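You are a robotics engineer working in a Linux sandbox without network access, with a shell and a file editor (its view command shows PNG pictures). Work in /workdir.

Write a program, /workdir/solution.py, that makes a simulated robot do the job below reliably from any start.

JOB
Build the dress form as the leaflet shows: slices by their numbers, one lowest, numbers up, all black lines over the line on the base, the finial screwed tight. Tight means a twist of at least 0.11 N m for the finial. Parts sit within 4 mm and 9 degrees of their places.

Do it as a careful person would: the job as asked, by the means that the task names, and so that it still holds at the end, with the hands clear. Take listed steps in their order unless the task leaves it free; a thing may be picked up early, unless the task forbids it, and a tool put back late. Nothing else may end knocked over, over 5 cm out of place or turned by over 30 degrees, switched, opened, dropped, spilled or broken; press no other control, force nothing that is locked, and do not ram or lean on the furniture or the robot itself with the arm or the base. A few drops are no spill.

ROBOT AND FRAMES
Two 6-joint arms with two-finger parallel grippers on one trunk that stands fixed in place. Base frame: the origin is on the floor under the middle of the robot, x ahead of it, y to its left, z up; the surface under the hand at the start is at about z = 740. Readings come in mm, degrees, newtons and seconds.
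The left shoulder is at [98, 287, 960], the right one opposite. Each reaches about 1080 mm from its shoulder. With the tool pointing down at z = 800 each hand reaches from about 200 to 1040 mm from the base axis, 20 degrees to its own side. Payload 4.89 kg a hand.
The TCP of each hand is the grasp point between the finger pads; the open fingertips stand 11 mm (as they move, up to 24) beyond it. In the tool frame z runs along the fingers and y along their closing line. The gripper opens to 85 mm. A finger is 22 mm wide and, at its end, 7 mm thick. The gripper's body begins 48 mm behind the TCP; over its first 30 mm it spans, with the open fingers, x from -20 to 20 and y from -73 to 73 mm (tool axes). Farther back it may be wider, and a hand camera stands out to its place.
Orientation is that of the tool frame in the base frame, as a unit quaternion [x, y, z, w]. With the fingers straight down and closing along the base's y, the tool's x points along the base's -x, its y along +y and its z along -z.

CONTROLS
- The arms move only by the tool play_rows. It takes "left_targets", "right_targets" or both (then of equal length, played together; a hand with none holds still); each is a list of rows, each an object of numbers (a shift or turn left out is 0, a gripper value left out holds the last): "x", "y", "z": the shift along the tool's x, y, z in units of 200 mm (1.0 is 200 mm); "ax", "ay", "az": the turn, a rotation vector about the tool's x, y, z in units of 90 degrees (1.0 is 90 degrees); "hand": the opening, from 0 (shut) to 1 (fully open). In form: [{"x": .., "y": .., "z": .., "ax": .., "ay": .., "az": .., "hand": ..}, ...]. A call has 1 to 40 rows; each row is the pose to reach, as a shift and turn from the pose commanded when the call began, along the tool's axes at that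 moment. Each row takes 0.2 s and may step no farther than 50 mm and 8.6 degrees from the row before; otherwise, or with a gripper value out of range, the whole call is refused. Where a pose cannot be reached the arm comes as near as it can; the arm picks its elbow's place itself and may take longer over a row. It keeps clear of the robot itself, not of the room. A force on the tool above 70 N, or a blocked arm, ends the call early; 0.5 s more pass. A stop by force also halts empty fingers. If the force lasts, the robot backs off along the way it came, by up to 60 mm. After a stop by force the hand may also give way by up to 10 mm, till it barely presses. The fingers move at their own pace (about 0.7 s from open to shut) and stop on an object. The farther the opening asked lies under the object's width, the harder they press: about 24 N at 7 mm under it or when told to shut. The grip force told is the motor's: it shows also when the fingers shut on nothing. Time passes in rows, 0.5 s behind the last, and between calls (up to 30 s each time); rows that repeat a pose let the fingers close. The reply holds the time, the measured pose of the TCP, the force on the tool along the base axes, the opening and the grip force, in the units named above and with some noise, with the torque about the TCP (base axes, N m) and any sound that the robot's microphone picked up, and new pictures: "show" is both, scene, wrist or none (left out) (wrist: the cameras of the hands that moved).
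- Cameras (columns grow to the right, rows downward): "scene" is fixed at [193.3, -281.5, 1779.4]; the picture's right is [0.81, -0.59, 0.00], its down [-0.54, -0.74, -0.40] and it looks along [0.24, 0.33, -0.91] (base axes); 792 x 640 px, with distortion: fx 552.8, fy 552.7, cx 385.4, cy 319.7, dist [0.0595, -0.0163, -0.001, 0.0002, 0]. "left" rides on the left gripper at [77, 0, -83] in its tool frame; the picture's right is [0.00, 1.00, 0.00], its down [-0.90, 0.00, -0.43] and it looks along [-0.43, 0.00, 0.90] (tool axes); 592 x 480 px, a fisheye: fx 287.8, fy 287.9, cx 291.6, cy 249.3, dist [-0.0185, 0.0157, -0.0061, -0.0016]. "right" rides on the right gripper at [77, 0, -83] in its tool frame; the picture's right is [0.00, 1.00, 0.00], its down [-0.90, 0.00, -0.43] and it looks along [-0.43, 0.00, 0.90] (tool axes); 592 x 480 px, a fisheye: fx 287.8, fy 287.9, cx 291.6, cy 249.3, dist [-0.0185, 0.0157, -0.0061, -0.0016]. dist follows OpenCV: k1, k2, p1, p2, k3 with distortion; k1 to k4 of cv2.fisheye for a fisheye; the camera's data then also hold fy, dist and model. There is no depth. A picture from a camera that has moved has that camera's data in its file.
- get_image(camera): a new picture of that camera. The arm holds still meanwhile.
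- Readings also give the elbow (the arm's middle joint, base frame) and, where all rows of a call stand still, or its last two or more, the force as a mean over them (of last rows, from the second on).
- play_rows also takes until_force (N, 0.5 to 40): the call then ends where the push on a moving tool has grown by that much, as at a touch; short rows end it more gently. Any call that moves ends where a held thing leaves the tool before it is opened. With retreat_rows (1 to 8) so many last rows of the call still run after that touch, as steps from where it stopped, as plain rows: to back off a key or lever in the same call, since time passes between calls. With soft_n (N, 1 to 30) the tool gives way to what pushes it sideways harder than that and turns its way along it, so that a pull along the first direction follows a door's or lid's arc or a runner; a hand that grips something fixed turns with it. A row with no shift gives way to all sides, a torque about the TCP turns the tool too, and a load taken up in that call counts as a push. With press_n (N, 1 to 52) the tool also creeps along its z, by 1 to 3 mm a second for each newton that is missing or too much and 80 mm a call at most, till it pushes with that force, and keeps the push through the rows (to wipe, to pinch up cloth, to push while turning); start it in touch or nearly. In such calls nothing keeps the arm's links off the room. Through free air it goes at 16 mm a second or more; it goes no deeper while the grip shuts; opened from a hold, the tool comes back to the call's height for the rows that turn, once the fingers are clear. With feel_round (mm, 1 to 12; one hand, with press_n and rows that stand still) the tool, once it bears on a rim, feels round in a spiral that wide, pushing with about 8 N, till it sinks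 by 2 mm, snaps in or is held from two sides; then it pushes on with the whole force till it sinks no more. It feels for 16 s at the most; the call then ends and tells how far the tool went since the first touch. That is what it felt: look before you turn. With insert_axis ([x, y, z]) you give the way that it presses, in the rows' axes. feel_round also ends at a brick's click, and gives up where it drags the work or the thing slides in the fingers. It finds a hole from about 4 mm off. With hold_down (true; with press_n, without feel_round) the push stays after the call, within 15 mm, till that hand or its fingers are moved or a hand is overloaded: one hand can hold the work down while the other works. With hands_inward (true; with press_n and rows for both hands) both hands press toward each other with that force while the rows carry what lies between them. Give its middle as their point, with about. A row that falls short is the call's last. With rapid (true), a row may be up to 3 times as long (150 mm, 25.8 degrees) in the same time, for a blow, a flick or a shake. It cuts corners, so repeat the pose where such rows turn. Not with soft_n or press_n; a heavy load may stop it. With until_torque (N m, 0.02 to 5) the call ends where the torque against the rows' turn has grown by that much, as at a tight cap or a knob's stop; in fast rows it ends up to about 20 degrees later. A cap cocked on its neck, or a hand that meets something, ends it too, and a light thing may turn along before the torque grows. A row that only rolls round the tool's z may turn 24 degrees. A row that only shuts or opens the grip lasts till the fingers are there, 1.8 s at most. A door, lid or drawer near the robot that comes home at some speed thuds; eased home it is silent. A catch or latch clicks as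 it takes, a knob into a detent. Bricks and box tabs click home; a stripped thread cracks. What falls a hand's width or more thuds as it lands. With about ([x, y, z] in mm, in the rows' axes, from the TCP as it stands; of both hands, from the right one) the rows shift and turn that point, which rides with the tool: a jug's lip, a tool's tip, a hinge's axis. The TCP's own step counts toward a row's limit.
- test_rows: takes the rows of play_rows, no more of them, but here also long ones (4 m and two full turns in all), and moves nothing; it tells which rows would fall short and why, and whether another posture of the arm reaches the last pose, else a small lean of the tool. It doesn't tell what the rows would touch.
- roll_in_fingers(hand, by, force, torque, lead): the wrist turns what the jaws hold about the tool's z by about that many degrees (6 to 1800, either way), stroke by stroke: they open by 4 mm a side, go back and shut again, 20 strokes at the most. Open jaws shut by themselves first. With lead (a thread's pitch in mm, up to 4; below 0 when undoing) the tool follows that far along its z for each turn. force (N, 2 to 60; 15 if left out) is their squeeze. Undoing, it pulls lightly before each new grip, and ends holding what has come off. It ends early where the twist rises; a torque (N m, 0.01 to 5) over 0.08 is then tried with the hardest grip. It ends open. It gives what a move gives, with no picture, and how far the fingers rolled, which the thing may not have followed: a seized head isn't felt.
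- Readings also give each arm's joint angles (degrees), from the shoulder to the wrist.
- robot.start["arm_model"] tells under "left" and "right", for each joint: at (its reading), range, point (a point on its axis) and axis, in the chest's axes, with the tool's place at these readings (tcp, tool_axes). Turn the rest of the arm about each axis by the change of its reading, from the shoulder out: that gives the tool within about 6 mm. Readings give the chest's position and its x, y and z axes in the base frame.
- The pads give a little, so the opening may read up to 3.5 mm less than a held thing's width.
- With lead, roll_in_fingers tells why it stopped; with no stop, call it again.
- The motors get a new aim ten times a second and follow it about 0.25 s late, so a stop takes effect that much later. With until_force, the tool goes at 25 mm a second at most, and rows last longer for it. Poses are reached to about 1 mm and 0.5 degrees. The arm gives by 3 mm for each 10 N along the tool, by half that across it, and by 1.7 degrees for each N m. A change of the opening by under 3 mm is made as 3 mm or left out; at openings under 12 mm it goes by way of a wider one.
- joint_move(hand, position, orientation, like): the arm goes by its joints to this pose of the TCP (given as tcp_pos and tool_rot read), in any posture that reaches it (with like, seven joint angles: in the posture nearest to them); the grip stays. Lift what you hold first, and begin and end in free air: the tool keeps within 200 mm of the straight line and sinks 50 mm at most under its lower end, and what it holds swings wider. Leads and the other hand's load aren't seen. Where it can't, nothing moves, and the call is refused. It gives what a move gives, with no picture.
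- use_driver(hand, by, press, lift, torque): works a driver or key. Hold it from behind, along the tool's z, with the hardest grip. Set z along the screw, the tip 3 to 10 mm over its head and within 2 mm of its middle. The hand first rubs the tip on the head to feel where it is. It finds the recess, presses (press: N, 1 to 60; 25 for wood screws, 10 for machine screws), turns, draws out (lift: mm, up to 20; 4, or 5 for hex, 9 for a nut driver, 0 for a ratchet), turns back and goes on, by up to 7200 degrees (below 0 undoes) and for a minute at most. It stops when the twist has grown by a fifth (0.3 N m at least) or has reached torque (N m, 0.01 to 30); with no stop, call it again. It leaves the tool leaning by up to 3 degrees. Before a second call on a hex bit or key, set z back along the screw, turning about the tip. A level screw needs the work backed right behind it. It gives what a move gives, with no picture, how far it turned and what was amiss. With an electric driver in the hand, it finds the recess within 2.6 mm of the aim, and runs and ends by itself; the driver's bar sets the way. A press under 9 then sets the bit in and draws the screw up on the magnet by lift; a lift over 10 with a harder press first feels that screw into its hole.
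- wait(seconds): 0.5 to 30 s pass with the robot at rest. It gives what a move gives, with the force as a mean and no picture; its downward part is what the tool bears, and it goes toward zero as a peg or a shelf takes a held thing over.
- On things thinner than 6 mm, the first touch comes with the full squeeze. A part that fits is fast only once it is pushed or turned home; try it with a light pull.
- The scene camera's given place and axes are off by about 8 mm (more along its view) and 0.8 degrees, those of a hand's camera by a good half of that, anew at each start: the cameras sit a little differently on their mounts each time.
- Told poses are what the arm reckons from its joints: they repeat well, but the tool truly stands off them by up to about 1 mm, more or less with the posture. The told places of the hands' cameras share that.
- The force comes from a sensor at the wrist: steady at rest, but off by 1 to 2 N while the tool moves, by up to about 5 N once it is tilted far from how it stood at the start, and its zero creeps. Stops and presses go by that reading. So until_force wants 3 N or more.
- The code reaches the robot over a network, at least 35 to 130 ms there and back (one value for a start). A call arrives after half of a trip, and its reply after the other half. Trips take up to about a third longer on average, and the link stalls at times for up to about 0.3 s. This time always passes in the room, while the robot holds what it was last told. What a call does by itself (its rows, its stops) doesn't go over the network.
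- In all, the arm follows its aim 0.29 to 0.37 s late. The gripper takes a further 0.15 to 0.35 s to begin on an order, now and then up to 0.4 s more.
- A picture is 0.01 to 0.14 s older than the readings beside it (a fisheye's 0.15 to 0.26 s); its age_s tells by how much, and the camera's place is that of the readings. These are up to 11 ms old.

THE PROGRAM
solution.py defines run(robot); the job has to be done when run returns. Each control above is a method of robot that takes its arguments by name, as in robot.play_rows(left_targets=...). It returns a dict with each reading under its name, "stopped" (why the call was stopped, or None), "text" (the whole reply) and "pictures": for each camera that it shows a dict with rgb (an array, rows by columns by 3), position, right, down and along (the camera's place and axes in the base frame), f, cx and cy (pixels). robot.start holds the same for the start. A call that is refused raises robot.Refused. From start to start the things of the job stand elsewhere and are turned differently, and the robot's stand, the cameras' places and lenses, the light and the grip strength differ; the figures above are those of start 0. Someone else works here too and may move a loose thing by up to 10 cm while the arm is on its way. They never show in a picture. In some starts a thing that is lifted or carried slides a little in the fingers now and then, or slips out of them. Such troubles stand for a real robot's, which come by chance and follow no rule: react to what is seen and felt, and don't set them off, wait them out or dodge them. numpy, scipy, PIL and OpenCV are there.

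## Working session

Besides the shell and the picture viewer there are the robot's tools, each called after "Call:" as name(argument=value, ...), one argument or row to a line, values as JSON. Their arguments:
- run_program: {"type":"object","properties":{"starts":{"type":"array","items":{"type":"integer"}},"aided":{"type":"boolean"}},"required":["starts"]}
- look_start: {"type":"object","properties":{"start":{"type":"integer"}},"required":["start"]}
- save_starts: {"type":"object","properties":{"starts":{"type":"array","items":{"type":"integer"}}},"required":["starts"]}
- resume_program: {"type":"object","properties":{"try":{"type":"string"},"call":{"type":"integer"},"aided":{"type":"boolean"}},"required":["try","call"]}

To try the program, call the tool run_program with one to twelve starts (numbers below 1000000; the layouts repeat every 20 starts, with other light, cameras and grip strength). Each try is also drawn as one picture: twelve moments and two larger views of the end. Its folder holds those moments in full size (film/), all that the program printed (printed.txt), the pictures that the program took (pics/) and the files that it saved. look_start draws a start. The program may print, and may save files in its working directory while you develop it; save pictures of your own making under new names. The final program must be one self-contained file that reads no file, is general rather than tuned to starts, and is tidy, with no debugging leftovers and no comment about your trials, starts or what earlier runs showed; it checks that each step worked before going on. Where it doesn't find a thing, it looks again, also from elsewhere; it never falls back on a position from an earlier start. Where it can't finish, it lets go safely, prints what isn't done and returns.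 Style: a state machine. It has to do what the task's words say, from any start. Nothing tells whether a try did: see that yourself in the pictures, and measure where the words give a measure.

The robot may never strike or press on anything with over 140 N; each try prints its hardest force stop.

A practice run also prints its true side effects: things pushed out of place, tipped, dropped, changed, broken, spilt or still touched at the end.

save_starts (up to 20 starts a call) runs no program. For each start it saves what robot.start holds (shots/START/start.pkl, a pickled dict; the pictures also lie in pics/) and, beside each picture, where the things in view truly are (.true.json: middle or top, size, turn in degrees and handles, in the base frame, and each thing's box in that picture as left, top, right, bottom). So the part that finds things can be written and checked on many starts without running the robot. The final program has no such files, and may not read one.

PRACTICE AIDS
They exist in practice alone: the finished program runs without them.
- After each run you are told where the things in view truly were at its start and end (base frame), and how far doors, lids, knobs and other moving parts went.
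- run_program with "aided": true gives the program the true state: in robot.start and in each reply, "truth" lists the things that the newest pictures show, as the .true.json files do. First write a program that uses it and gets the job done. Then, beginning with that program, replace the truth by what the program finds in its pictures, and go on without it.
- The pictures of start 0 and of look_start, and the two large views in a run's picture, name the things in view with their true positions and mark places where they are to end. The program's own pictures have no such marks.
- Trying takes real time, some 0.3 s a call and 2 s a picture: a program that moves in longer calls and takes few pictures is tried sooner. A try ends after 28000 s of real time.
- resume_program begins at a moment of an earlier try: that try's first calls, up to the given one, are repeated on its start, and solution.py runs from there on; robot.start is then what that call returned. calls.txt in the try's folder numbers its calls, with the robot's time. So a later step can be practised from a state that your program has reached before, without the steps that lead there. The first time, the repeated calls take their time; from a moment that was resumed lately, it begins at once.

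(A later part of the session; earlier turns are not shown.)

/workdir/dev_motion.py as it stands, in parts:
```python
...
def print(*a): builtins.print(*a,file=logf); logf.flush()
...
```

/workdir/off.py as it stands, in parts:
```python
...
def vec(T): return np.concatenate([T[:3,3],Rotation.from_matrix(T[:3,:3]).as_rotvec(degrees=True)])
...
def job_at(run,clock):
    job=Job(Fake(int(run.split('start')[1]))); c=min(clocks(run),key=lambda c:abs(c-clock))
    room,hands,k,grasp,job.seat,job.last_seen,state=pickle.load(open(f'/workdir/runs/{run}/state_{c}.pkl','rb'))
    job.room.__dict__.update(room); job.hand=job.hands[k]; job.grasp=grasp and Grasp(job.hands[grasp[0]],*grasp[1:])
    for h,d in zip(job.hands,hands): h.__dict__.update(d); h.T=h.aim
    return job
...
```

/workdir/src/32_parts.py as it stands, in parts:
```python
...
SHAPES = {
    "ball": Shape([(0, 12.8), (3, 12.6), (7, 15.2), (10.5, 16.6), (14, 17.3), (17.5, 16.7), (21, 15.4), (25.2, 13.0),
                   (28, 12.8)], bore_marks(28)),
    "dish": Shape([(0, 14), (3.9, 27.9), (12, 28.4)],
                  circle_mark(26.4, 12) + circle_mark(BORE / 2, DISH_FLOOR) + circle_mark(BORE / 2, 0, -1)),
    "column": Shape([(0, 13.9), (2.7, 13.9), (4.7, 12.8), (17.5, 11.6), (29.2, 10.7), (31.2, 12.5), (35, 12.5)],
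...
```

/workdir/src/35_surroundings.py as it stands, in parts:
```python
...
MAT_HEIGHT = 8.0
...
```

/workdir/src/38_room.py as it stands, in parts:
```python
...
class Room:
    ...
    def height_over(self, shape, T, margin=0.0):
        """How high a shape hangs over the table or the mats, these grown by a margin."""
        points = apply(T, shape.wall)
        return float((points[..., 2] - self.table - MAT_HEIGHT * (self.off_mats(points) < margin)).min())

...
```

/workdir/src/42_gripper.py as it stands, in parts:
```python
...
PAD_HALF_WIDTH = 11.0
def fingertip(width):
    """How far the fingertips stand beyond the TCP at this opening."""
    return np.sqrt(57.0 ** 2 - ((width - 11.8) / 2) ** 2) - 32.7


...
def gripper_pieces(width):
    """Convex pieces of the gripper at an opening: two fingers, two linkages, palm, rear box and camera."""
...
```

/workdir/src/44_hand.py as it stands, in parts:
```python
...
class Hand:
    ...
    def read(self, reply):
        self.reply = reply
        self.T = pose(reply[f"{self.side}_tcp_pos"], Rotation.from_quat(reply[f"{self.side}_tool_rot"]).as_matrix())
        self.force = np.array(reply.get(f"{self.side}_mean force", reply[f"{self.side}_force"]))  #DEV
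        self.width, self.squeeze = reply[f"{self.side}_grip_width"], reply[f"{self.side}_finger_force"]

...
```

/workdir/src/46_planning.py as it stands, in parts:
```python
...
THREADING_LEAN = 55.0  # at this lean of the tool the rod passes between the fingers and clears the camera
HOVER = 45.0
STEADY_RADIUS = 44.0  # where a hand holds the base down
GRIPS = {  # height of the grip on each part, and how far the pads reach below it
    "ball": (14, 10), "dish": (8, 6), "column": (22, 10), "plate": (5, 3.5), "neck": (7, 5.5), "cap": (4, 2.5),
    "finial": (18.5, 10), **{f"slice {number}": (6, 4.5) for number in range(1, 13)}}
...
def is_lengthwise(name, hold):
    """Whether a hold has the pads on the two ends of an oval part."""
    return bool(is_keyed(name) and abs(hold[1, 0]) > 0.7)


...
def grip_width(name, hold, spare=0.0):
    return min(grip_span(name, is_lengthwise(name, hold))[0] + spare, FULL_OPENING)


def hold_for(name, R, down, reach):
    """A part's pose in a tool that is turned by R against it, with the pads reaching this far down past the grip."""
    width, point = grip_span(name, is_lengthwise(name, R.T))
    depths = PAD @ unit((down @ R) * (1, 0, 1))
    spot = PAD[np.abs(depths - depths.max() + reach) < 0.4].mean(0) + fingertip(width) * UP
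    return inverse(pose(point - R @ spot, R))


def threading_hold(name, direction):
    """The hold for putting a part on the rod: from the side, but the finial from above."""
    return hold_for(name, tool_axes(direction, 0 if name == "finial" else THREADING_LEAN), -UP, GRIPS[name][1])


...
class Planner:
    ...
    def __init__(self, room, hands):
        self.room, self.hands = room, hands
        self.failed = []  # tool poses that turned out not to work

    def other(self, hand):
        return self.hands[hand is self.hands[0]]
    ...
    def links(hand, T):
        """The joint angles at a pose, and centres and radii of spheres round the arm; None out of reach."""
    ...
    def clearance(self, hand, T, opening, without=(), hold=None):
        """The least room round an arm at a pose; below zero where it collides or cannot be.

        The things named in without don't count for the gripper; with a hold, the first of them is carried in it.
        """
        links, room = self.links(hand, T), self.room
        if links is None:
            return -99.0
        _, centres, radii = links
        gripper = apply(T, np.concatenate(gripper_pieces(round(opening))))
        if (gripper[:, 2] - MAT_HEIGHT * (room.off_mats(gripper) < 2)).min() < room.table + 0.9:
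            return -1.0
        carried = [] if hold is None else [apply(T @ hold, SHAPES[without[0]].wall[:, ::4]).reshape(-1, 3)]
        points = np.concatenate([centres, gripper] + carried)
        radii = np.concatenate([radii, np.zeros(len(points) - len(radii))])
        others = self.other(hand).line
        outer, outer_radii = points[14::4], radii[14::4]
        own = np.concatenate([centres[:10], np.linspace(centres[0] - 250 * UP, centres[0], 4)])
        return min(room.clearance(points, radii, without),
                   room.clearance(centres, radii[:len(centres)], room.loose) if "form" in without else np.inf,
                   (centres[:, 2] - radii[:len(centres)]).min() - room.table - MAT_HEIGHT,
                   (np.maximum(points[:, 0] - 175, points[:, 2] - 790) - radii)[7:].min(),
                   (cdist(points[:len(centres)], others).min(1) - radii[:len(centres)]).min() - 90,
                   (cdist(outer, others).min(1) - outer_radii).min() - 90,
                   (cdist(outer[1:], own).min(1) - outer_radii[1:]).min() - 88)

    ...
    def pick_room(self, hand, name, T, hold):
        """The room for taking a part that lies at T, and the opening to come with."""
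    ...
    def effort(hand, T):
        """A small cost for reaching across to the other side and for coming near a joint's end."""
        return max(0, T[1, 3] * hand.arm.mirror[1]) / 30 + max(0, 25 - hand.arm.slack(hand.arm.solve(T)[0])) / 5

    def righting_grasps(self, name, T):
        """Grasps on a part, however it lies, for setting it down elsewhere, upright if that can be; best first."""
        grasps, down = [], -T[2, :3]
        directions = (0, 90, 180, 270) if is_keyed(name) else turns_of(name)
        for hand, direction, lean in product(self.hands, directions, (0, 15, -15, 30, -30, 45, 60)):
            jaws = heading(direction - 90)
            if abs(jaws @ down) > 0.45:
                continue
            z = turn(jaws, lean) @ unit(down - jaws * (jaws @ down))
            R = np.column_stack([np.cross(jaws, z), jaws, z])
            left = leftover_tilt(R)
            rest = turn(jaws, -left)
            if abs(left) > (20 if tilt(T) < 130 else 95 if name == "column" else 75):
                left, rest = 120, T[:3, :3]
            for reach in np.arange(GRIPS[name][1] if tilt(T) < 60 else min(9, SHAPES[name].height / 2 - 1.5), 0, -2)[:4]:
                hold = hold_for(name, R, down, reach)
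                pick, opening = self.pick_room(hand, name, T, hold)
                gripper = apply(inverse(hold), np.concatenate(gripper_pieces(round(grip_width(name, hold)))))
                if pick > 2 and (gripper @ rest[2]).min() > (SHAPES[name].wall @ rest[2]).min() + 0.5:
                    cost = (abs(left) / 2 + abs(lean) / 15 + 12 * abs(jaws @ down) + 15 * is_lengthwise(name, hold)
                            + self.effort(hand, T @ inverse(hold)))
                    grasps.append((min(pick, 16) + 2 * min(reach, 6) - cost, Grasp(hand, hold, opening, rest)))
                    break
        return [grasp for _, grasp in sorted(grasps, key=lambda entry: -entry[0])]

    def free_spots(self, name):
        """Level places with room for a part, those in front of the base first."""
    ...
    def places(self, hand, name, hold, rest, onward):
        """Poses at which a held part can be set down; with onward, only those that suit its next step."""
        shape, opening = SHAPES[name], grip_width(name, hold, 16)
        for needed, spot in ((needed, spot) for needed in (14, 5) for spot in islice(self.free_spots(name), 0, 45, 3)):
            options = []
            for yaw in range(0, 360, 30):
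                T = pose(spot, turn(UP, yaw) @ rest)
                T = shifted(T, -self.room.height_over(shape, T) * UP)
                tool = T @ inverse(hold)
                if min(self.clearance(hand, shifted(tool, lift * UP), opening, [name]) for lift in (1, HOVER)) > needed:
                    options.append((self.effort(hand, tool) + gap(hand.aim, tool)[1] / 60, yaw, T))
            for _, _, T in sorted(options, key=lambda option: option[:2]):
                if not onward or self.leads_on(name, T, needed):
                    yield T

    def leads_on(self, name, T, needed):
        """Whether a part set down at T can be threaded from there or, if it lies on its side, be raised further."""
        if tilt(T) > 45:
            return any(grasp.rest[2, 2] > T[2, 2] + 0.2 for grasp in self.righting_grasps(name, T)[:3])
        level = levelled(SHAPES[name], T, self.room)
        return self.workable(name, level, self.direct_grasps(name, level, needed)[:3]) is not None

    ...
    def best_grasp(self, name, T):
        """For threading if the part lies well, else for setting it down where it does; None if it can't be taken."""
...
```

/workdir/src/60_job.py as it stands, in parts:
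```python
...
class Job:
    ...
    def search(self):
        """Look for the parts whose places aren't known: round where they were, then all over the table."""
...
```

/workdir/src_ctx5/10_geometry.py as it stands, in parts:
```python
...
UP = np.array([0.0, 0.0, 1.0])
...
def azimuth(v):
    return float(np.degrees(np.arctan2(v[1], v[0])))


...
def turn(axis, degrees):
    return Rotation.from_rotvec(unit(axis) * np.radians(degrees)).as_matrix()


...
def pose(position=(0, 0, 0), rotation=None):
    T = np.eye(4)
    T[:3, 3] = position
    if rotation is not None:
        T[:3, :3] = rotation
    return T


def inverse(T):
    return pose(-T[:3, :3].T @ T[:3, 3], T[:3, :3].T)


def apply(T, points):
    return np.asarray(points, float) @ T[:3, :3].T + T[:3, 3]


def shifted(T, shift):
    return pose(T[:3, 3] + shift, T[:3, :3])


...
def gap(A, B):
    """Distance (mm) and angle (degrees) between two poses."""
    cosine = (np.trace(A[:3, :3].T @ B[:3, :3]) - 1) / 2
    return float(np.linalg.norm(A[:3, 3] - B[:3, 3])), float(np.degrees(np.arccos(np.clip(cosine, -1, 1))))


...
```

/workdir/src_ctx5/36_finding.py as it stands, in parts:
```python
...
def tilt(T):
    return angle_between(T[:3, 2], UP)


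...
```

```bash
cd /workdir && cat src/40_kinematics.py src/42_gripper.py src/44_hand.py dev_tail.py head_dev.py mk.sh off.py
```

```text
# ----------------------------------------------------------------------------- arm kinematics

class Kinematics:
    """Closed-form model of one arm with its elbow up and its wrist as it stands at the start.

    The arms mirror each other, so the left one is solved as the right one in a mirrored room.
    """

    def __init__(self, side, start):
        model = start["arm_model"][side]
        points = np.array(model["point"]) + start["chest position"]
        self.mirror = np.array([1.0, -1.0 if side == "left" else 1.0, 1.0])
        self.root = points[0] * self.mirror
        across = np.array(model["axis"][1])
        self.offset = abs((points[5] - points[0]) @ across)
        self.upper = float(np.linalg.norm(np.cross(points[3] - points[0], across)))
        self.fore = float(np.linalg.norm(points[4] - points[3]))
        self.link = abs((points[6] - points[5]) @ model["axis"][5])
        self.reach = float(np.linalg.norm(np.cross(np.array(model["tcp"]) + start["chest position"] - points[5],
                                                   model["axis"][5])))
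        self.limits = np.delete(np.array(model["range"]), 2, axis=0)

    def solve(self, T):
        """Joint angles and the corners of the arm from shoulder to wrist, or None out of reach."""
        x, z = T[:3, 0] * self.mirror, T[:3, 2] * self.mirror
        wrist = T[:3, 3] * self.mirror - self.reach * z
        d = wrist - self.root
        if np.hypot(d[0], d[1]) < self.offset + 60:
            return None
        q1 = azimuth(d) - np.degrees(np.arcsin(self.offset / np.hypot(d[0], d[1])))
        out, across = heading(q1), heading(q1 + 90)
        axis = unit(np.cross(z, across))
        knuckle = wrist - self.link * axis
        end = knuckle - self.offset * across
        span = np.linalg.norm(end - self.root)
        cosine = (span ** 2 - self.upper ** 2 - self.fore ** 2) / (2 * self.upper * self.fore)
        if abs(cosine) >= 1:
            return None
        q3 = np.arccos(cosine)
        q2 = (np.arctan2((end - self.root) @ out, end[2] - self.root[2])
              - np.arctan2(self.fore * np.sin(q3), self.upper + self.fore * cosine))
        elbow = self.root + self.upper * (np.sin(q2) * out + np.cos(q2) * UP)
        q4 = np.degrees(q2 + q3 - np.arctan2(-axis[2], axis @ out))
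        q5 = angle_between(z, across)
        q6 = np.degrees(np.arctan2(np.cross(-axis, x) @ z, -axis @ x))
        joints = np.array([q1, np.degrees(q2), np.degrees(q3), q4, q5, q6])
        shoulder = self.offset * across
        corners = np.array([self.root + shoulder, elbow + shoulder, elbow, end, knuckle, wrist])
        return joints, corners * self.mirror

    def slack(self, joints):
        """Degrees left before a joint's end, a stretched elbow or a straight wrist."""
        ends = np.minimum(joints - self.limits[:, 0], self.limits[:, 1] - joints).min()
        return float(min(ends, joints[2] - 15, joints[4] - 12, 165 - joints[4]))

    def between(self, A, B, share):
        """The pose part way from A to B, rolling the way round that the last joint allows."""
        za, zb = A[:3, 2], B[:3, 2]
        bend = Rotation.from_matrix(swing(za, zb)).as_rotvec()
        T = pose(A[:3, 3] + share * (B[:3, 3] - A[:3, 3]), Rotation.from_rotvec(bend * share).as_matrix() @ A[:3, :3])
        rest = (swing(za, zb) @ A[:3, :3]).T @ B[:3, :3]
        roll = azimuth(rest[:, 0])
        first, last, unrolled = self.solve(A), self.solve(B), self.solve(pose(B[:3, 3], swing(za, zb) @ A[:3, :3]))
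        if first and last and unrolled:
            carried = first[0][5] + wrapped(unrolled[0][5] - first[0][5])
            roll += 360 * round(((last[0][5] - carried) * self.mirror[1] - roll) / 360)
        return T @ pose(rotation=turn(UP, roll * share))


# ----------------------------------------------------------------------------- the gripper (tool frame, mm)

FULL_OPENING = 85.0
PAD_HALF_WIDTH = 11.0


def fingertip(width):
    """How far the fingertips stand beyond the TCP at this opening."""
    return np.sqrt(57.0 ** 2 - ((width - 11.8) / 2) ** 2) - 32.7


def prism(x0, x1, corners, spacing=11.0):
    """Points on the edges of a polygon in y and z that is drawn out along x."""
    corners = np.array(corners, float)
    rim = np.concatenate([np.linspace(a, b, int(np.linalg.norm(b - a) / spacing) + 1, endpoint=False)
                          for a, b in zip(corners, np.roll(corners, -1, 0))])
    return np.array([(x, y, z) for x in np.linspace(x0, x1, int((x1 - x0) / 18) + 2) for y, z in rim])


@lru_cache(maxsize=None)
def gripper_pieces(width):
    """Convex pieces of the gripper at an opening: two fingers, two linkages, palm, rear box and camera."""
    tip, y = fingertip(width), width / 2
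    finger = prism(-PAD_HALF_WIDTH, PAD_HALF_WIDTH, [(y, tip), (y + 7, tip), (y + 13, tip - 6), (y + 13, tip - 38),
                                                     (y, tip - 38)])
    linkage = prism(-18, 18, [(y, tip - 38), (y + 31, tip - 44), (68, -78), (64, -92), (8, -80)], 16)
    other = np.array([1, -1, 1])
    return (finger, finger * other, linkage, linkage * other,
            prism(-15, 15, [(-22, -48), (22, -48), (40, -80), (-40, -80)], 16),
            prism(-55, -29, [(-22, -82), (22, -82), (22, -118), (-22, -118)], 16),
            prism(58, 94, [(-17, -84), (17, -84), (17, -113), (-17, -113)], 18))


# ----------------------------------------------------------------------------- moving a hand

class Trouble(Exception):
    """A move did not go as it was meant to."""


class Hand:
    """One arm with its gripper and camera."""

    def __init__(self, robot, side):
        self.robot, self.side = robot, side
        self.arm = Kinematics(side, robot.start)
        self.mount = np.eye(4)
        self.set_home(440 if side == "left" else -320)
        self.read(robot.start)
        self.aim, self.opening = self.T, FULL_OPENING
        self.part = self.hold = None  # the name of what it holds, and its pose in the tool's frame

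    def set_home(self, y):
        self.home = pose((340, y, 1220), tool_axes(180, 0))
        self.wait_at(self.home)

    def wait_at(self, T):
        """Note the line of this arm at the pose where it stays while the other one works."""
        corners = np.vstack([self.arm.solve(T)[1], T[:3, 3]])
        self.line = np.linspace(corners[:-1], corners[1:], 5).reshape(-1, 3)

    def read(self, reply):
        self.reply = reply
        self.T = pose(reply[f"{self.side}_tcp_pos"], Rotation.from_quat(reply[f"{self.side}_tool_rot"]).as_matrix())
        self.force = np.array(reply.get(f"{self.side}_mean force", reply[f"{self.side}_force"]))  #DEV
        self.width, self.squeeze = reply[f"{self.side}_grip_width"], reply[f"{self.side}_finger_force"]

    def rows(self, poses):
        """These poses as the rows of a call, with turns that run on past half a turn instead of flipping."""
        rows, spin = [], np.zeros(3)
        for T in poses:
            step = inverse(self.aim) @ T
            short = Rotation.from_matrix(step[:3, :3]).as_rotvec(degrees=True)
            spin = min((short, short - 360 * unit(short)), key=lambda v: np.linalg.norm(v - spin))
            values = (*step[:3, 3] / 200, *spin / 90, self.opening / FULL_OPENING)
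            rows.append(dict(zip(("x", "y", "z", "ax", "ay", "az", "hand"), map(float, values))))
        return {f"{self.side}_targets": rows}

    def call(self, poses, **options):
        """Play one call's rows; returns why it was stopped, or None."""
        self.read(self.robot.play_rows(**self.rows(poses), **options))
        stopped, run = self.reply["stopped"], unit(poses[-1][:3, 3] - self.aim[:3, 3])
        if "out of reach" in self.reply["text"]:
            self.aim, stopped = self.T, "out of reach"
        elif "press_n" in options:
            self.aim = pose(self.T[:3, 3], poses[-1][:3, :3])
        elif not stopped:
            self.aim = poses[-1]
        elif "row's line" in stopped:
            self.aim = shifted(self.aim, run * ((self.T[:3, 3] - self.aim[:3, 3]) @ run))
        else:
            self.aim = self.T
        note(self.side[0], len(poses), {k: v for k, v in options.items() if k != 'insert_axis'} or '', self.aim[:3, 3], 'err', vec(self.T @ pose(rotation=self.aim[:3, :3].T)) - [*self.aim[:3, 3], 0, 0, 0], 'F', self.force, 'w', self.width, self.squeeze, 't', self.reply['clock'], stopped and stopped[:90] or '', ' '.join(l for l in self.reply['text'].split('\n') if 'short' in l or 'sound' in l or 'went' in l))  #DEV
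        return stopped

    def steps(self, A, B, pace):
        """Poses from A to B, a row apart, easing in and out."""
        shares = np.linspace(0, 1, 13)
        fine = [self.arm.between(A, B, share) for share in shares]
        rows = np.cumsum([0] + [max(mm / 44, degrees / 7.6, 1e-6) / pace for mm, degrees in map(gap, fine, fine[1:])])
        for count in range(1, 400):
            speeds = np.minimum(1, 0.34 * np.minimum(np.arange(count) + 1.5, np.arange(count)[::-1] + 0.6))
            if speeds.sum() >= rows[-1]:
                break
        progress = np.interp(np.cumsum(speeds) / speeds.sum(), rows / rows[-1], shares)
        return [self.arm.between(A, B, share) for share in progress]

    def path(self, goals, pace):
        return [T for A, B in zip([self.aim, *goals], goals) for T in self.steps(A, B, pace)] + [goals[-1]]

    def can_follow(self, goals):
        """Whether the robot's own test lets the arm go by way of these poses."""
        poses = self.path(goals, 1.0)
        poses = poses[::-(len(poses) // 40 + 1)][::-1]
        try:
            text = self.robot.test_rows(**self.rows(poses))["text"]
        except self.robot.Refused:
            return False
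        if "fall short" in text: note('ORACLE', goals[-1][:3, 3], len(goals), text[text.find('(row'):][:90])  #DEV
        return "fall short" not in text

    def move(self, *goals, pace=1.0):
        """Go through free air by way of these poses, and make good what is then missing."""
        for _ in range(3):
            poses, length = self.path(goals, pace), gap(self.aim, goals[-1])[0]
            while poses:
                count = next((k for k, T in enumerate(poses[:40]) if gap(self.aim, T)[1] > 170), 40)
                stopped, poses = self.call(poses[:count]), poses[count:]
                if stopped:
                    raise Trouble(stopped)
            mm, degrees = gap(self.aim, self.T)
            if mm < 2.5 and degrees < 1.2:
                self.aim = self.arm.between(self.aim, self.T, 0.3 + min(length, 400) / 1000)
                return
            self.aim, goals = self.T, goals[-1:]
        raise Trouble("the arm fell short")

    def feel(self, goal, force, stride=5.0):
        """Go straight toward a pose, this many mm a row, until a push of this force is met; tells whether it was."""
        count = int(np.clip(np.ceil(gap(self.aim, goal)[0] / stride), 1, 39))
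        stopped = self.call([self.arm.between(self.aim, goal, (k + 1) / count) for k in range(count)], until_force=force)
        if stopped and "row's line" not in stopped:
            raise Trouble(stopped)
        return bool(stopped)

    def set_opening(self, opening):
        self.opening = float(np.clip(opening, 0, FULL_OPENING))
        self.call([self.aim])

    def press(self, force, rows=1, **options):
        """Press straight down."""
        stopped = self.call([self.aim] * rows, press_n=force, insert_axis=(-self.aim[2, :3]).tolist(), **options)
        if stopped and ("left the tool" in stopped or "feel_round" not in options):
            raise Trouble(stopped)

    def shut(self, width, soft):
        """Shut the fingers on a part of this width, on a soft one little by little; tells whether they hold it."""
        for spare in (2.5, -0.5) if soft else ():
            self.set_opening(width + spare)
        for under, enough in ((3.5, 3.2), (6.5, 3.2), (9.5, 1.5), (9.5, 1.5)):
            self.set_opening(width - (under if soft else 5))
            before = self.width
            if self.squeeze > enough and not self.call([self.aim]) and abs(self.width - before) < 0.5:
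                return width - 9 < self.width < width + 4
        return False

    def twist(self, degrees, torque):
        """Screw in what is between the fingers; returns why that stopped, or None."""
        self.read(self.robot.roll_in_fingers(hand=self.side, by=degrees, force=20, torque=torque, lead=PITCH))
        self.aim, self.opening, self.part = self.T, self.width, None
        note('twist', vec(self.T), self.width, ' | '.join(l for l in self.reply['text'].split('\n') if not l.startswith(('left', 'right', 'chest', 'truth'))))  #DEV
        return self.reply["stopped"]

    def let_go(self, opening):
        self.part = None
        self.set_opening(opening)

    def look(self):
        """A picture from this hand, with its own fingers marked."""
        view = View(self.robot.get_image(camera=self.side)["pictures"][self.side])
        view.T = view.told @ self.mount
        for piece in gripper_pieces(round(self.width))[:5]:
            view.hide(apply(self.T, piece))
        view.hidden = cv2.dilate(view.hidden, np.ones((7, 7)))
        return view


def viewpoint(target, toward, lean, distance):
    """The tool pose from which a hand's camera has a target well in view."""
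    R = tool_axes(toward, lean)
    return pose(target - R @ (np.array([77, 0, -83]) + distance * np.array([-0.34, 0, 0.94])), R)


import os
np.set_printoptions(precision=2, suppress=True, linewidth=200)
_log = open('log.txt', 'w'); _n = [0]; _t0 = time.time()
def note(*a):
    print(*a, file=_log); _log.flush()
def vec(T): return np.concatenate([T[:3, 3], Rotation.from_matrix(T[:3, :3]).as_rotvec(degrees=True)])
def snap(tag, v, things, T, mm=45, size=300):
    c = apply(T, (0, 0, 6)); uv = v.project(c); k = size / 2 / (mm / np.linalg.norm(c - v.eye) * v.focal[0])
    rgb = v.rgb[:, :, ::-1].copy(); rgb[v.hidden > 0, 2] = np.maximum(rgb[v.hidden > 0, 2], 70)
    im = cv2.warpAffine(rgb, np.array([[k, 0, size / 2 - uv[0] * k], [0, k, size / 2 - uv[1] * k]]), (size, size), flags=cv2.INTER_CUBIC)
    im = (255 * (im / 255.) ** 0.7).astype(np.uint8)
    for sh, P in things:
        for p in (v.project(apply(P, sh.edges(apply(inverse(P), v.eye))[0])) - uv) * k + size / 2:
            cv2.circle(im, (int(p[0] * 16), int(p[1] * 16)), 12, (0, 255, 0), -1, cv2.LINE_AA, 4)
    _n[0] += 1; cv2.imwrite(f"s{_n[0]:03d}_{tag.replace(' ', '_')}.jpg", im)
    pickle.dump(({k: x for k, x in v.__dict__.items() if k != 'tones'}, T), open(f"s{_n[0]:03d}.pkl", 'wb'))
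    note('   snap', _n[0])
def keep_room(job):
    _n[0] += 1
    pickle.dump((job.room.__dict__, [h.mount for h in job.hands], [{k: x for k, x in v.__dict__.items() if k != 'tones'} for v in job.views[:18]]), open(f'room{_n[0]:03d}.pkl', 'wb'))
RESUME = None
def dev_state(job, state, keep=False):
    clock = max(h.reply['clock'] for h in job.hands)
    if not keep: note(f"== {job.name} {state.__name__} {clock} cpu {time.process_time():.0f}")
    if keep or state.__name__ in ('plan', 'steady'):
        hands = [{k: getattr(h, k) for k in ('mount', 'aim', 'opening', 'part', 'hold')} for h in job.hands]
        grasp = job.grasp and (job.hands.index(job.grasp.hand), *job.grasp[1:])
        pickle.dump((job.room.__dict__, hands, job.hands.index(job.hand), grasp, job.seat, job.last_seen, state.__name__), open(f"state_{clock}.pkl", 'wb'))
def dev_resume(job):
    if RESUME:
        clock = job.robot.start['clock']; import glob
        f = min(glob.glob(f'/workdir/runs/{RESUME}/state_*.pkl'), key=lambda f: abs(float(f.split('state_')[1][:-4]) - clock)); note('resume', f, clock)
        room, hands, k, grasp, job.seat, job.last_seen, state = pickle.load(open(f, 'rb'))
        job.room.__dict__.update(room); job.hand = job.hands[k]; job.origin = job.hand.home; job.grasp = grasp and Grasp(job.hands[grasp[0]], *grasp[1:])
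        for h, d in zip(job.hands, hands): h.__dict__.update(d)
        return getattr(job, state)
from collections import Counter, namedtuple
from contextlib import suppress
from functools import cached_property, lru_cache, partial
from itertools import chain, combinations, islice, product

import cv2
import numpy as np
from scipy.spatial.distance import cdist
from scipy.spatial.transform import Rotation

import pickle, time  #DEV
#!/bin/sh
# dev build: ./mk.sh [extra.py]
cat head_dev.py src/*.py dev_tail.py $1 > solution.py; python3 -m py_compile solution.py
import os; os.environ['OMP_NUM_THREADS']='1'
import glob, sys
exec(open('/workdir/head_dev.py').read())
for _f in sorted(glob.glob('/workdir/src/*.py')): exec(compile(open(_f).read(),_f,'exec'))
from dev import loadpic, truth, mont
import dev
np.set_printoptions(precision=2,suppress=True,linewidth=180)
DEBUG=False
def note(*a):
    if DEBUG: print(*a)
def snap(*a,**k): pass
def keep_room(*a): pass
def vec(T): return np.concatenate([T[:3,3],Rotation.from_matrix(T[:3,:3]).as_rotvec(degrees=True)])
def as_view(d):
    v=View.__new__(View); v.__dict__.update(d); return v
def load(run,n):
    d,T=pickle.load(open(f'/workdir/runs/{run}/s{n:03d}.pkl','rb')); return as_view(d),T
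def snaps(run,pat): return [(int(os.path.basename(f)[1:4]),os.path.basename(f)[5:-4]) for f in sorted(glob.glob(f'/workdir/runs/{run}/s???_{pat}.jpg'))]
class Fake:
    class Refused(Exception): pass
    def __init__(s,n): s.start=dev.start(n%20)
    def test_rows(s,**k): return {'text':'','stopped':None}
def clocks(run): return sorted(float(f.split('state_')[1][:-4]) for f in glob.glob(f'/workdir/runs/{run}/state_*.pkl'))
def job_at(run,clock):
    job=Job(Fake(int(run.split('start')[1]))); c=min(clocks(run),key=lambda c:abs(c-clock))
    room,hands,k,grasp,job.seat,job.last_seen,state=pickle.load(open(f'/workdir/runs/{run}/state_{c}.pkl','rb'))
    job.room.__dict__.update(room); job.hand=job.hands[k]; job.grasp=grasp and Grasp(job.hands[grasp[0]],*grasp[1:])
    for h,d in zip(job.hands,hands): h.__dict__.update(d); h.T=h.aim
    return job
def room_at(run,n=None):
    f=sorted(glob.glob(f'/workdir/runs/{run}/room*.pkl'))[0] if n is None else f'/workdir/runs/{run}/room{n:03d}.pkl'
    d,m,vs=pickle.load(open(f,'rb')); r=Room([0,0,2000]); r.__dict__.update(d); return r,[as_view(v) for v in vs]
def overlay(v,things,c,mm=30,size=300):
    c=np.array(c,float); uv=v.project(c); d=np.linalg.norm(c-v.eye); h=mm/d*v.focal[0]; k=size/2/h
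    M=np.array([[k,0,size/2-uv[0]*k],[0,k,size/2-uv[1]*k]])
    rgb=v.rgb[:,:,::-1].copy(); rgb[v.hidden>0,2]=np.maximum(rgb[v.hidden>0,2],90)
    im=cv2.warpAffine(rgb,M,(size,size),flags=cv2.INTER_CUBIC)
    im=(255*(im/255.)**0.7).astype(np.uint8)
    for sh,T in things:
        P=apply(T,sh.edges(apply(inverse(T),v.eye))[0])
        for p in (v.project(P)-uv)*k+size/2: cv2.circle(im,(int(p[0]*16),int(p[1]*16)),12,(0,255,0),-1,cv2.LINE_AA,4)
    return im
def grid(ims,cols,out='/workdir/tmp/a.png'):
    ims=list(ims); h,w=ims[0].shape[:2]; ims+= [np.zeros_like(ims[0])]*(-len(ims)%cols)
    cv2.imwrite(out,np.vstack([np.hstack(ims[i:i+cols]) for i in range(0,len(ims),cols)]))
def label(im,t): cv2.putText(im,str(t),(3,14),cv2.FONT_HERSHEY_SIMPLEX,0.45,(0,0,255),1,cv2.LINE_AA); return im
```

```bash
cd /workdir && cat t50.py; timeout 300 python3 t50.py | head -60; cat t38.py
```

```text
from off import *
job=job_at('013_start0',1561); P=job.planner; T=job.room.loose['neck']; print(vec(T),tilt(T),job.room.off_mats(T[:3,3]),job.room.height_over(SHAPES['neck'],T))
t=time.time(); G=P.righting_grasps('neck',T); print(len(G),time.time()-t)
for g in G[:14]: tool=T@inverse(g.hold); print(g.hand.side,round(azimuth(tool[:,0])),round(180-tilt(tool)),'rest',round(tilt(g.rest)),g.opening)
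f=sorted(glob.glob(f'runs/013_start0/room*.pkl'))[-1]; room,views=room_at('013_start0',int(f[-7:-4]))
grid([overlay(v,[(SHAPES['neck'],T)],apply(T,(0,0,7)),35,320) for v in best_views(views,T[:3,3],4)],4)
[509.32 145.39 752.32  67.3   53.52  13.53] 85.72937557404136 19.946614986812733 -0.0420775369692592
19 0.8876762390136719
left 137 15 rest 86 46.8
left -43 15 rest 86 46.8
left 137 30 rest 86 46.8
left -43 30 rest 86 46.8
left 137 0 rest 86 46.8
left -43 0 rest 86 46.8
left -43 45 rest 86 46.8
right -43 60 rest 86 46.8
left -60 48 rest 86 46.8
right -43 45 rest 86 46.8
left 127 35 rest 86 35.8
left -43 60 rest 86 46.8
right -60 48 rest 86 46.8
left 133 25 rest 86 35.8
from off import *
import off, signal
class TO(Exception): pass
def h(*a): raise TO()
signal.signal(signal.SIGALRM,h)
for f in sorted(glob.glob('runs/011*/room001.pkl')):
    run=f.split('/')[1]; job=job_at(run,0); room=job.room; room.mats=[find_mat(room_at(run,1)[1],room.base,s) for s in (1,-1)]
    out=[]; t=time.time()
    for name in list(SHAPES):
        if name not in room.loose: out.append('?'); room.built[name]=pose(room.next_seat()*UP); continue
        for h in job.hands: h.aim=h.home
        signal.alarm(8)
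        try: g=job.planner.best_grasp(name,room.loose[name])
        except TO:
            g=None; print('TIMEOUT',run,name,vec(room.loose[name]),'base',vec(room.base),'direct',len(job.planner.direct_grasps(name,room.loose[name])),flush=True)
        signal.alarm(0)
        out.append('NONE:'+name if g is None else g.hand.side[0]+('' if g.rest is None else '*')+'L'*is_lengthwise(name,g.hold))
        if name=='finial':
            for h in job.hands:
                ps=job.planner.steadying_poses(h); out.append(f'[{len(ps)} '+' '.join(f'{azimuth(T[:,0]):.0f}/{180-tilt(T):.0f}/{len(next(job.planner.routes(h,h.home,shifted(T,45*UP),85),[]))}' for T in ps[:2])+']')
                h.wait_at(ps[0]); o=job.planner.other(h); out.append(str(len(job.planner.rated_seats(o,'finial',threading_hold('finial',0))))); h.wait_at(h.home)
        del room.loose[name]; room.built[name]=pose(room.next_seat()*UP)
    print(run,room.base[:2,3].round(),' '.join(out),round(time.time()-t),flush=True)
```

```bash
cd /workdir && ls runs/013_start0 | grep -v '^s[0-9]\|^state' | head -20; cat runs/013_start0/printed.txt | tail -5; tail -3 runs/013_start0/calls.txt | cut -c1-200; grep -n '^==' runs/013_start0/log.txt | tail -14; for s in 2 3 4 7 8 14 16 6; do grep '^==' runs/013_start$s/log.txt | tail -1; done
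```

```text
log.txt
pics
printed.txt
room001.pkl
room016.pkl
room030.pkl
room044.pkl
room097.pkl
room108.pkl
room110.pkl
room112.pkl
solution.py
944:== neck plan 1228.5 cpu 67
946:== neck approach 1228.5 cpu 68
951:== neck grip 1241.4 cpu 68
956:== neck set_down 1248.9 cpu 68
960:== neck recover 1257.5 cpu 69
964:== neck inspect 1262.1 cpu 69
970:== neck search 1274.2 cpu 70
981:== neck plan 1293.7 cpu 71
983:== neck approach 1293.7 cpu 73
988:== neck search 1298.8 cpu 73
1109:== neck inspect 1472.5 cpu 90
1116:== neck search 1487.2 cpu 90
1164:== neck plan 1561.0 cpu 99
1166:== neck search 1561.0 cpu 2300
== None finish 1283.5 cpu 57
== None finish 1207.2 cpu 60
== None finish 1366.0 cpu 74
== None finish 1425.5 cpu 91
== None finish 1310.2 cpu 57
== None finish 1362.4 cpu 77
== None finish 1620.2 cpu 75
== None finish 1472.1 cpu 62tail: cannot open 'runs/013_start0/calls.txt' for reading: No such file or directory
```

```bash
cd /workdir && cat seq.py; python3 seq.py 013_start5 013_start18 013_start9 013_start0 | cut -c1-1500
```

```text
import sys,re
# compact state sequence of a run: seq.py run [from part]
AB=dict(plan='',approach='a',grip='g',align='A',thread='T',lower='L',release='R',set_down='SD',search='SEARCH',inspect='INSP',recover='RECOV',find_form='FORM',steady='St',engage='E',tighten='Ti',check_finial='Ch')
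for run in sys.argv[1:]:
    out=[];last=None
    for l in open(f'/workdir/runs/{run}/log.txt'):
        if l.startswith('=='):
            m=re.match(r'== (.*) (\w+) ([\d.]+) cpu',l); n,s=m[1].replace('slice ',''),m[2]
            if n!=last: out.append(f'| {n}:'); last=n
            out.append(AB.get(s,s))
        elif l.startswith('BLOCKED'): out.append('b'+l.split()[-1][:3])
        elif l.startswith('CAUGHT'): out.append('c'+l.split()[-1][:3])
        elif l.startswith('TROUBLE'): out.append('!'+('left' if 'left the tool' in l else l[8:30].strip())+'!')
        elif l.startswith('moved'): out.append('mv('+l[6:].strip().replace('slice ','')+')')
    s=' '.join(x for x in out if x).replace('a g A T L R','ok').replace('a g SD','re').replace('a g A T b269 L R','okb').replace('a g A T b268 L R','okb').replace('a g A T b270 L R','okb')
    print(run,s,'\n')
013_start5 | ball: start find_room survey ok | dish: ok | column: ok | plate: a g A SD ok | 1: a g A T b241 L c118 R | 2: re ok | 3: re ok | 4: a mv(4) SEARCH re a g A !left! RECOV INSP SEARCH INSP SEARCH INSP SEARCH INSP SEARCH INSP SEARCH INSP SEARCH INSP SEARCH INSP SEARCH INSP SEARCH INSP SEARCH INSP SEARCH !the arm fell short! RECOV give_up 

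013_start18 | ball: start find_room survey ok | dish: ok | column: ok | plate: ok | 1: a g !left! RECOV SEARCH re ok | 2: ok | 3: ok | 4: ok | 5: ok | 6: ok | 7: okb | 8: a g A T b267 L R | 9: ok | 10: a g A !left! RECOV INSP SEARCH SEARCH SEARCH SEARCH SEARCH SEARCH SEARCH SEARCH SEARCH SEARCH SEARCH SEARCH give_up 

013_start9 | ball: start find_room survey SEARCH ok | dish: ok | column: ok | plate: a g A SD ok | 1: ok | 2: okb | 3: okb | 4: re okb | 5: a g A !left! RECOV SEARCH ok | 6: a mv(8) SEARCH re !left! RECOV SEARCH okb | 7: ok | 8: ok | 9: ok | 10: a g A !left! RECOV SEARCH a mv(finial) SEARCH okb | 11: re ok | 12: ok | neck: ok | cap: ok | finial: a g A St !stopped in row 4 (left! RECOV SD a g A St !stopped in row 4 (left! RECOV SD a g A St !stopped in row 4 (left! RECOV SD a g A St !stopped in row 4 (left! RECOV SD a g A St !stopped in row 4 (left! RECOV SD a g A St !stopped in row 5 (left! RECOV SD a g A E A E A E A E A E A E give_up 

013_start0 | ball: start find_room survey ok | dish: re ok | column: a g A !left! RECOV INSP SEARCH ok | plate: ok | 1: re a g A !left! RECOV SEARCH ok | 2: ok | 3: re a g !left! RECOV SEARCH ok | 4: a g A !left! RECOV SD ok | 5: ok | 6: a g A T b246 A T b244 L R | 7: ok | 8: okb | 9: ok | 10: ok | 11: ok | 12: a g A !left! RECOV INSP SEARCH re ok | neck: a re !left! RECOV INSP SEARCH a mv(neck) SEARCH INSP SEARCH SEARCH 
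```

```bash
cd /workdir && cat > t51.py <<'EOF'
import glob,re
import numpy as np
from scipy.spatial.transform import Rotation
for f in sorted(glob.glob('runs/013*/log.txt')+glob.glob('runs/012*/log.txt')+glob.glob('runs/011*/log.txt')):
    L=open(f).read().split('\n'); last=None; st=''
    for i,l in enumerate(L):
        if l.startswith('=='): st=l
        if l.startswith('grasp'): last=l
        if l.startswith('TROUBLE') and 'left the tool' in l:
            nxt=next((x for x in L[i:] if x.startswith('grasp') or x.startswith('NO GRASP')),'')
            nst=next((x for x in L[i:] if x.startswith('==') and ('approach' in x or 'give_up' in x)),'')
            def P(x):
                m=re.search(r'\[(.*?)\]',x)
                if not m: return None
                v=np.array(m[1].split(),float); R=Rotation.from_rotvec(v[3:],degrees=True).as_matrix()
                return v[:3].round().astype(int).tolist(), round(float(np.degrees(np.arccos(np.clip(R[2,2],-1,1)))))
            at=re.search(r'\[(.*?)\]',L[i-1]); at=np.array(at[1].split(),float).round().astype(int).tolist() if at else None
            print(f.split('/')[1],st[3:].split(' cpu')[0],'from',P(last)[0],'at',at,'->',P(nxt),'dt',round(float(nst.split()[-3])-float(st.split()[-3])) if nst else '')
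EOF
python3 t51.py
```

```text
011_start1 slice 5 grip 894.3 from [466, 88, 748] at [456, 84, 817] -> ([468, 86, 748], 0) dt 33
011_start1 slice 5 grip 937.2 from [468, 86, 748] at [458, 81, 817] -> ([470, 82, 748], 0) dt 29
011_start10 plate align 355.8 from [471, -243, 748] at [473, -225, 834] -> ([475, -241, 748], 0) dt 34
011_start10 slice 8 align 928.6 from [436, -114, 740] at [494, 14, 1075] -> ([576, 179, 748], 0) dt 27
011_start10 slice 10 set_down 1056.9 from [346, -354, 748] at [397, -226, 814] -> ([387, -256, 748], 0) dt 18
011_start13 slice 5 grip 578.5 from [665, 142, 748] at [665, 140, 804] -> ([664, 141, 748], 0) dt 24
011_start17 slice 6 align 583.8 from [543, -17, 740] at [556, -24, 841] -> ([576, -28, 740], 0) dt 18
011_start17 cap align 1070.7 from [542, -18, 740] at [549, -30, 1005] -> ([528, -34, 740], 0) dt 23
011_start19 slice 3 align 347.1 from [323, -243, 748] at [380, -206, 983] -> ([368, -221, 748], 0) dt 17
011_start19 slice 7 align 555.5 from [297, 326, 748] at [308, 324, 997] -> ([337, 323, 758], 177) dt 21
011_start19 slice 10 align 789.6 from [323, -343, 748] at [463, -188, 975] -> ([462, -196, 748], 0) dt 18
011_start5 slice 4 align 445.0 from [329, 344, 748] at [457, 16, 1036] -> ([351, 3, 752], 177) dt 21
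013_start0 column align 214.1 from [425, 190, 748] at [487, 143, 918] -> ([446, 183, 748], 0) dt 32
013_start0 slice 1 align 378.7 from [373, 43, 740] at [395, 54, 937] -> ([368, 51, 740], 0) dt 24
013_start0 slice 3 grip 548.1 from [373, 43, 740] at [370, 32, 777] -> ([373, 42, 740], 0) dt 26
013_start0 slice 4 align 643.4 from [406, 415, 748] at [412, 336, 871] -> ([372, 41, 740], 0) dt 17
013_start0 slice 12 align 1092.8 from [327, 215, 748] at [585, 86, 1043] -> ([560, -2, 747], 11) dt 38
013_start0 neck set_down 1248.9 from [610, 204, 746] at [432, 88, 812] -> ([293, -75, 750], 55) dt 45
013_start16 slice 4 align 446.2 from [411, 320, 748] at [521, 58, 1021] -> ([401, -53, 740], 0) dt 21
013_start16 slice 4 grip 476.6 from [401, -53, 740] at [402, -63, 808] -> ([402, -54, 740], 0) dt 27
013_start16 slice 8 grip 744.0 from [406, -325, 748] at [402, -317, 816] -> ([407, -328, 748], 0) dt 30
013_start18 slice 1 grip 244.1 from [395, -476, 745] at [398, -482, 817] -> ([403, -481, 746], 8) dt 23
013_start18 slice 10 align 725.8 from [277, -325, 748] at [427, -46, 1053] -> ([198, -345, 740], 0) dt 178
013_start5 slice 4 align 606.4 from [296, -75, 740] at [330, -96, 906] -> None dt 1752
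013_start9 slice 5 align 613.0 from [632, 132, 748] at [629, 117, 837] -> ([635, 127, 748], 0) dt 20
013_start9 slice 6 set_down 722.5 from [481, -483, 748] at [534, -78, 785] -> ([536, -78, 740], 0) dt 20
013_start9 slice 10 align 956.0 from [467, -420, 748] at [570, -269, 945] -> ([533, -323, 748], 0) dt 19
```

```bash
cd /workdir && cp -r src src_ctx7 && python3 - <<'EOF'
import re
def sub(f,a,b,n=1):
    s=open(f).read(); assert s.count(a)==n,(f,a,s.count(a)); open(f,'w').write(s.replace(a,b))
P='src/46_planning.py'
sub(P,"""        self.failed = []  # tool poses that turned out not to work
""","""        self.failed = []  # tool poses that turned out not to work
        self.checks = 0  # how many poses have been checked, which bounds the searches
""")
sub(P,"""        links, room = self.links(hand, T), self.room
        if links is None:
""","""        links, room = self.links(hand, T), self.room
        self.checks += 1
        if links is None:
""")
sub(P,"""(centres[:, 2] - radii[:len(centres)]).min() - room.table - MAT_HEIGHT,
                   (np.maximum(points[:, 0] - 175, points[:, 2] - 790) - radii)[7:].min(),""",
"""(centres[:, 2] - radii[:len(centres)]).min() - room.table - MAT_HEIGHT - 10,
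                   (np.maximum(points[:, 0] - STAND_FRONT, points[:, 2] - STAND_TOP) - radii)[7:].min(),""")
sub(P,"""HOVER = 45.0
""","""HOVER = 45.0
STAND_FRONT, STAND_TOP = 156.0, 785.0  # the robot's own stand
""")
sub(P,"""            for reach in np.arange(GRIPS[name][1] if tilt(T) < 60 else min(9, SHAPES[name].height / 2 - 1.5), 0, -2)[:4]:
                hold = hold_for(name, R, down, reach)
                pick, opening = self.pick_room(hand, name, T, hold)
                gripper = apply(inverse(hold), np.concatenate(gripper_pieces(round(grip_width(name, hold)))))
                if pick > 2 and (gripper @ rest[2]).min() > (SHAPES[name].wall @ rest[2]).min() + 0.5:
                    cost = (abs(left) / 2 + abs(lean) / 15 + 12 * abs(jaws @ down) + 15 * is_lengthwise(name, hold)
                            + self.effort(hand, T @ inverse(hold)))
""","""            for reach in np.arange(deepest, 0, -2)[:4]:
                hold = hold_for(name, R, down, reach)
                gripper = apply(inverse(hold), np.concatenate(gripper_pieces(round(grip_width(name, hold)))))
                below = max(0, (wall @ rest[2]).min() + 1.2 - (gripper @ rest[2]).min())
                hold = hold @ pose(-below * rest[2])
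                pick, opening = self.pick_room(hand, name, T, hold)
                if pick > 2 and (below < 1 or pad_contact(name, hold) > 3):
                    cost = (abs(left) / 2 + abs(lean) / 15 + 12 * abs(jaws @ down) + 15 * is_lengthwise(name, hold)
                            + below + self.effort(hand, T @ inverse(hold)))
""")
sub(P,"""        grasps, down = [], -T[2, :3]
""","""        grasps, down, wall = [], -T[2, :3], SHAPES[name].wall
        deepest = GRIPS[name][1] if tilt(T) < 60 else min(10.5, (wall @ down).max() - GRIPS[name][0] * down[2] - 1.5)
""")
sub(P,"""def threading_hold(""","""def pad_contact(name, hold):
    \"\"\"How much of a part's height lies between the pads.\"\"\"
    heights = np.arange(0.25, SHAPES[name].height, 0.5)
    x, _, z = apply(hold, heights[:, None] * UP).T
    return 0.5 * ((np.abs(x) < PAD_HALF_WIDTH) & (z < fingertip(grip_width(name, hold)))).sum()


def threading_hold(""")
sub(P,"""        for needed, spot in ((needed, spot) for needed in (14, 5) for spot in islice(self.free_spots(name), 0, 45, 3)):
            options = []
            for yaw in range(0, 360, 30):
                T = pose(spot, turn(UP, yaw) @ rest)
                T = shifted(T, -self.room.height_over(shape, T) * UP)
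                tool = T @ inverse(hold)
                if min(self.clearance(hand, shifted(tool, lift * UP), opening, [name]) for lift in (1, HOVER)) > needed:
                    options.append((self.effort(hand, tool) + gap(hand.aim, tool)[1] / 60, yaw, T))
            for _, _, T in sorted(options, key=lambda option: option[:2]):
                if not onward or self.leads_on(name, T, needed):
                    yield T
""","""
        def roomy(needed):
            for spot in islice(self.free_spots(name), 0, 45, 3):
                turned = (pose(spot, turn(UP, yaw) @ rest) for yaw in range(0, 360, 30))
                tools = (shifted(T, -self.room.height_over(shape, T) * UP) @ inverse(hold) for T in turned)
                tools = [tool for tool in tools if all(
                    self.clearance(hand, shifted(tool, lift * UP), opening, [name]) > needed for lift in (1, HOVER))]
                for tool in sorted(tools, key=lambda tool: self.effort(hand, tool) + gap(hand.aim, tool)[1] / 60):
                    yield tool @ hold

        for needed in (14, 5):
            most = self.checks + 5000
            for T in takewhile(lambda _: self.checks < most, roomy(needed)):
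                if not onward or self.leads_on(name, T, needed):
                    yield T
""")
sub('head_dev.py',"from itertools import chain, combinations, islice, product","from itertools import combinations, islice, product, takewhile")
EOF
cat > t52.py <<'EOF'
from off import *
def show(job,name,T,n=8):
    P=job.planner; P.checks=0; t=time.time(); G=P.righting_grasps(name,T); print(name,vec(T),round(tilt(T)),len(G),P.checks,round(time.time()-t,1))
    for g in G[:n]: tool=T@inverse(g.hold); print('  ',g.hand.side,round(azimuth(tool[:,0])),round(180-tilt(tool)),'rest',round(tilt(g.rest)),round(g.opening),'contact',pad_contact(name,g.hold))
    P.checks=0; t=time.time(); g=P.best_grasp(name,T)
    if g: tool=T@inverse(g.hold); print('  BEST',g.hand.side,round(azimuth(tool[:,0])),round(180-tilt(tool)),'rest',g.rest is not None and round(tilt(g.rest)),P.checks,round(time.time()-t,1))
    else: print('  NONE',P.checks,round(time.time()-t,1))
if __name__=='__main__':
    job=job_at('013_start0',1561); show(job,'neck',job.room.loose['neck'])
    job=job_at('013_start18',820.8); show(job,'slice 10',job.room.loose['slice 10'])
EOF
timeout 500 python3 t52.py
```

```text
neck [509.32 145.39 752.32  67.3   53.52  13.53] 86 12 823 0.9
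   left 124 36 rest 19 36 contact 7.0
   left 137 15 rest 86 47 contact 13.5
   left -43 15 rest 86 47 contact 13.5
   left 137 0 rest 86 47 contact 13.5
   left -43 0 rest 86 47 contact 13.5
   left 137 30 rest 86 36 contact 13.5
   left -43 30 rest 86 36 contact 13.5
   left -43 45 rest 86 36 contact 13.5
  BEST left 124 36 rest 19 1462 1.8
slice 10 [ 198.42 -345.2   740.      0.      0.    -67.51] 0 6 204 0.1
   right -158 60 rest 0 85 contact 7.0
   right -158 45 rest 0 85 contact 7.0
   right 22 30 rest 0 81 contact 9.5
   right -158 30 rest 0 81 contact 9.5
   left 22 30 rest 0 81 contact 9.5
   left -158 30 rest 0 81 contact 9.5
  BEST right -158 60 rest 0 523 0.5
```

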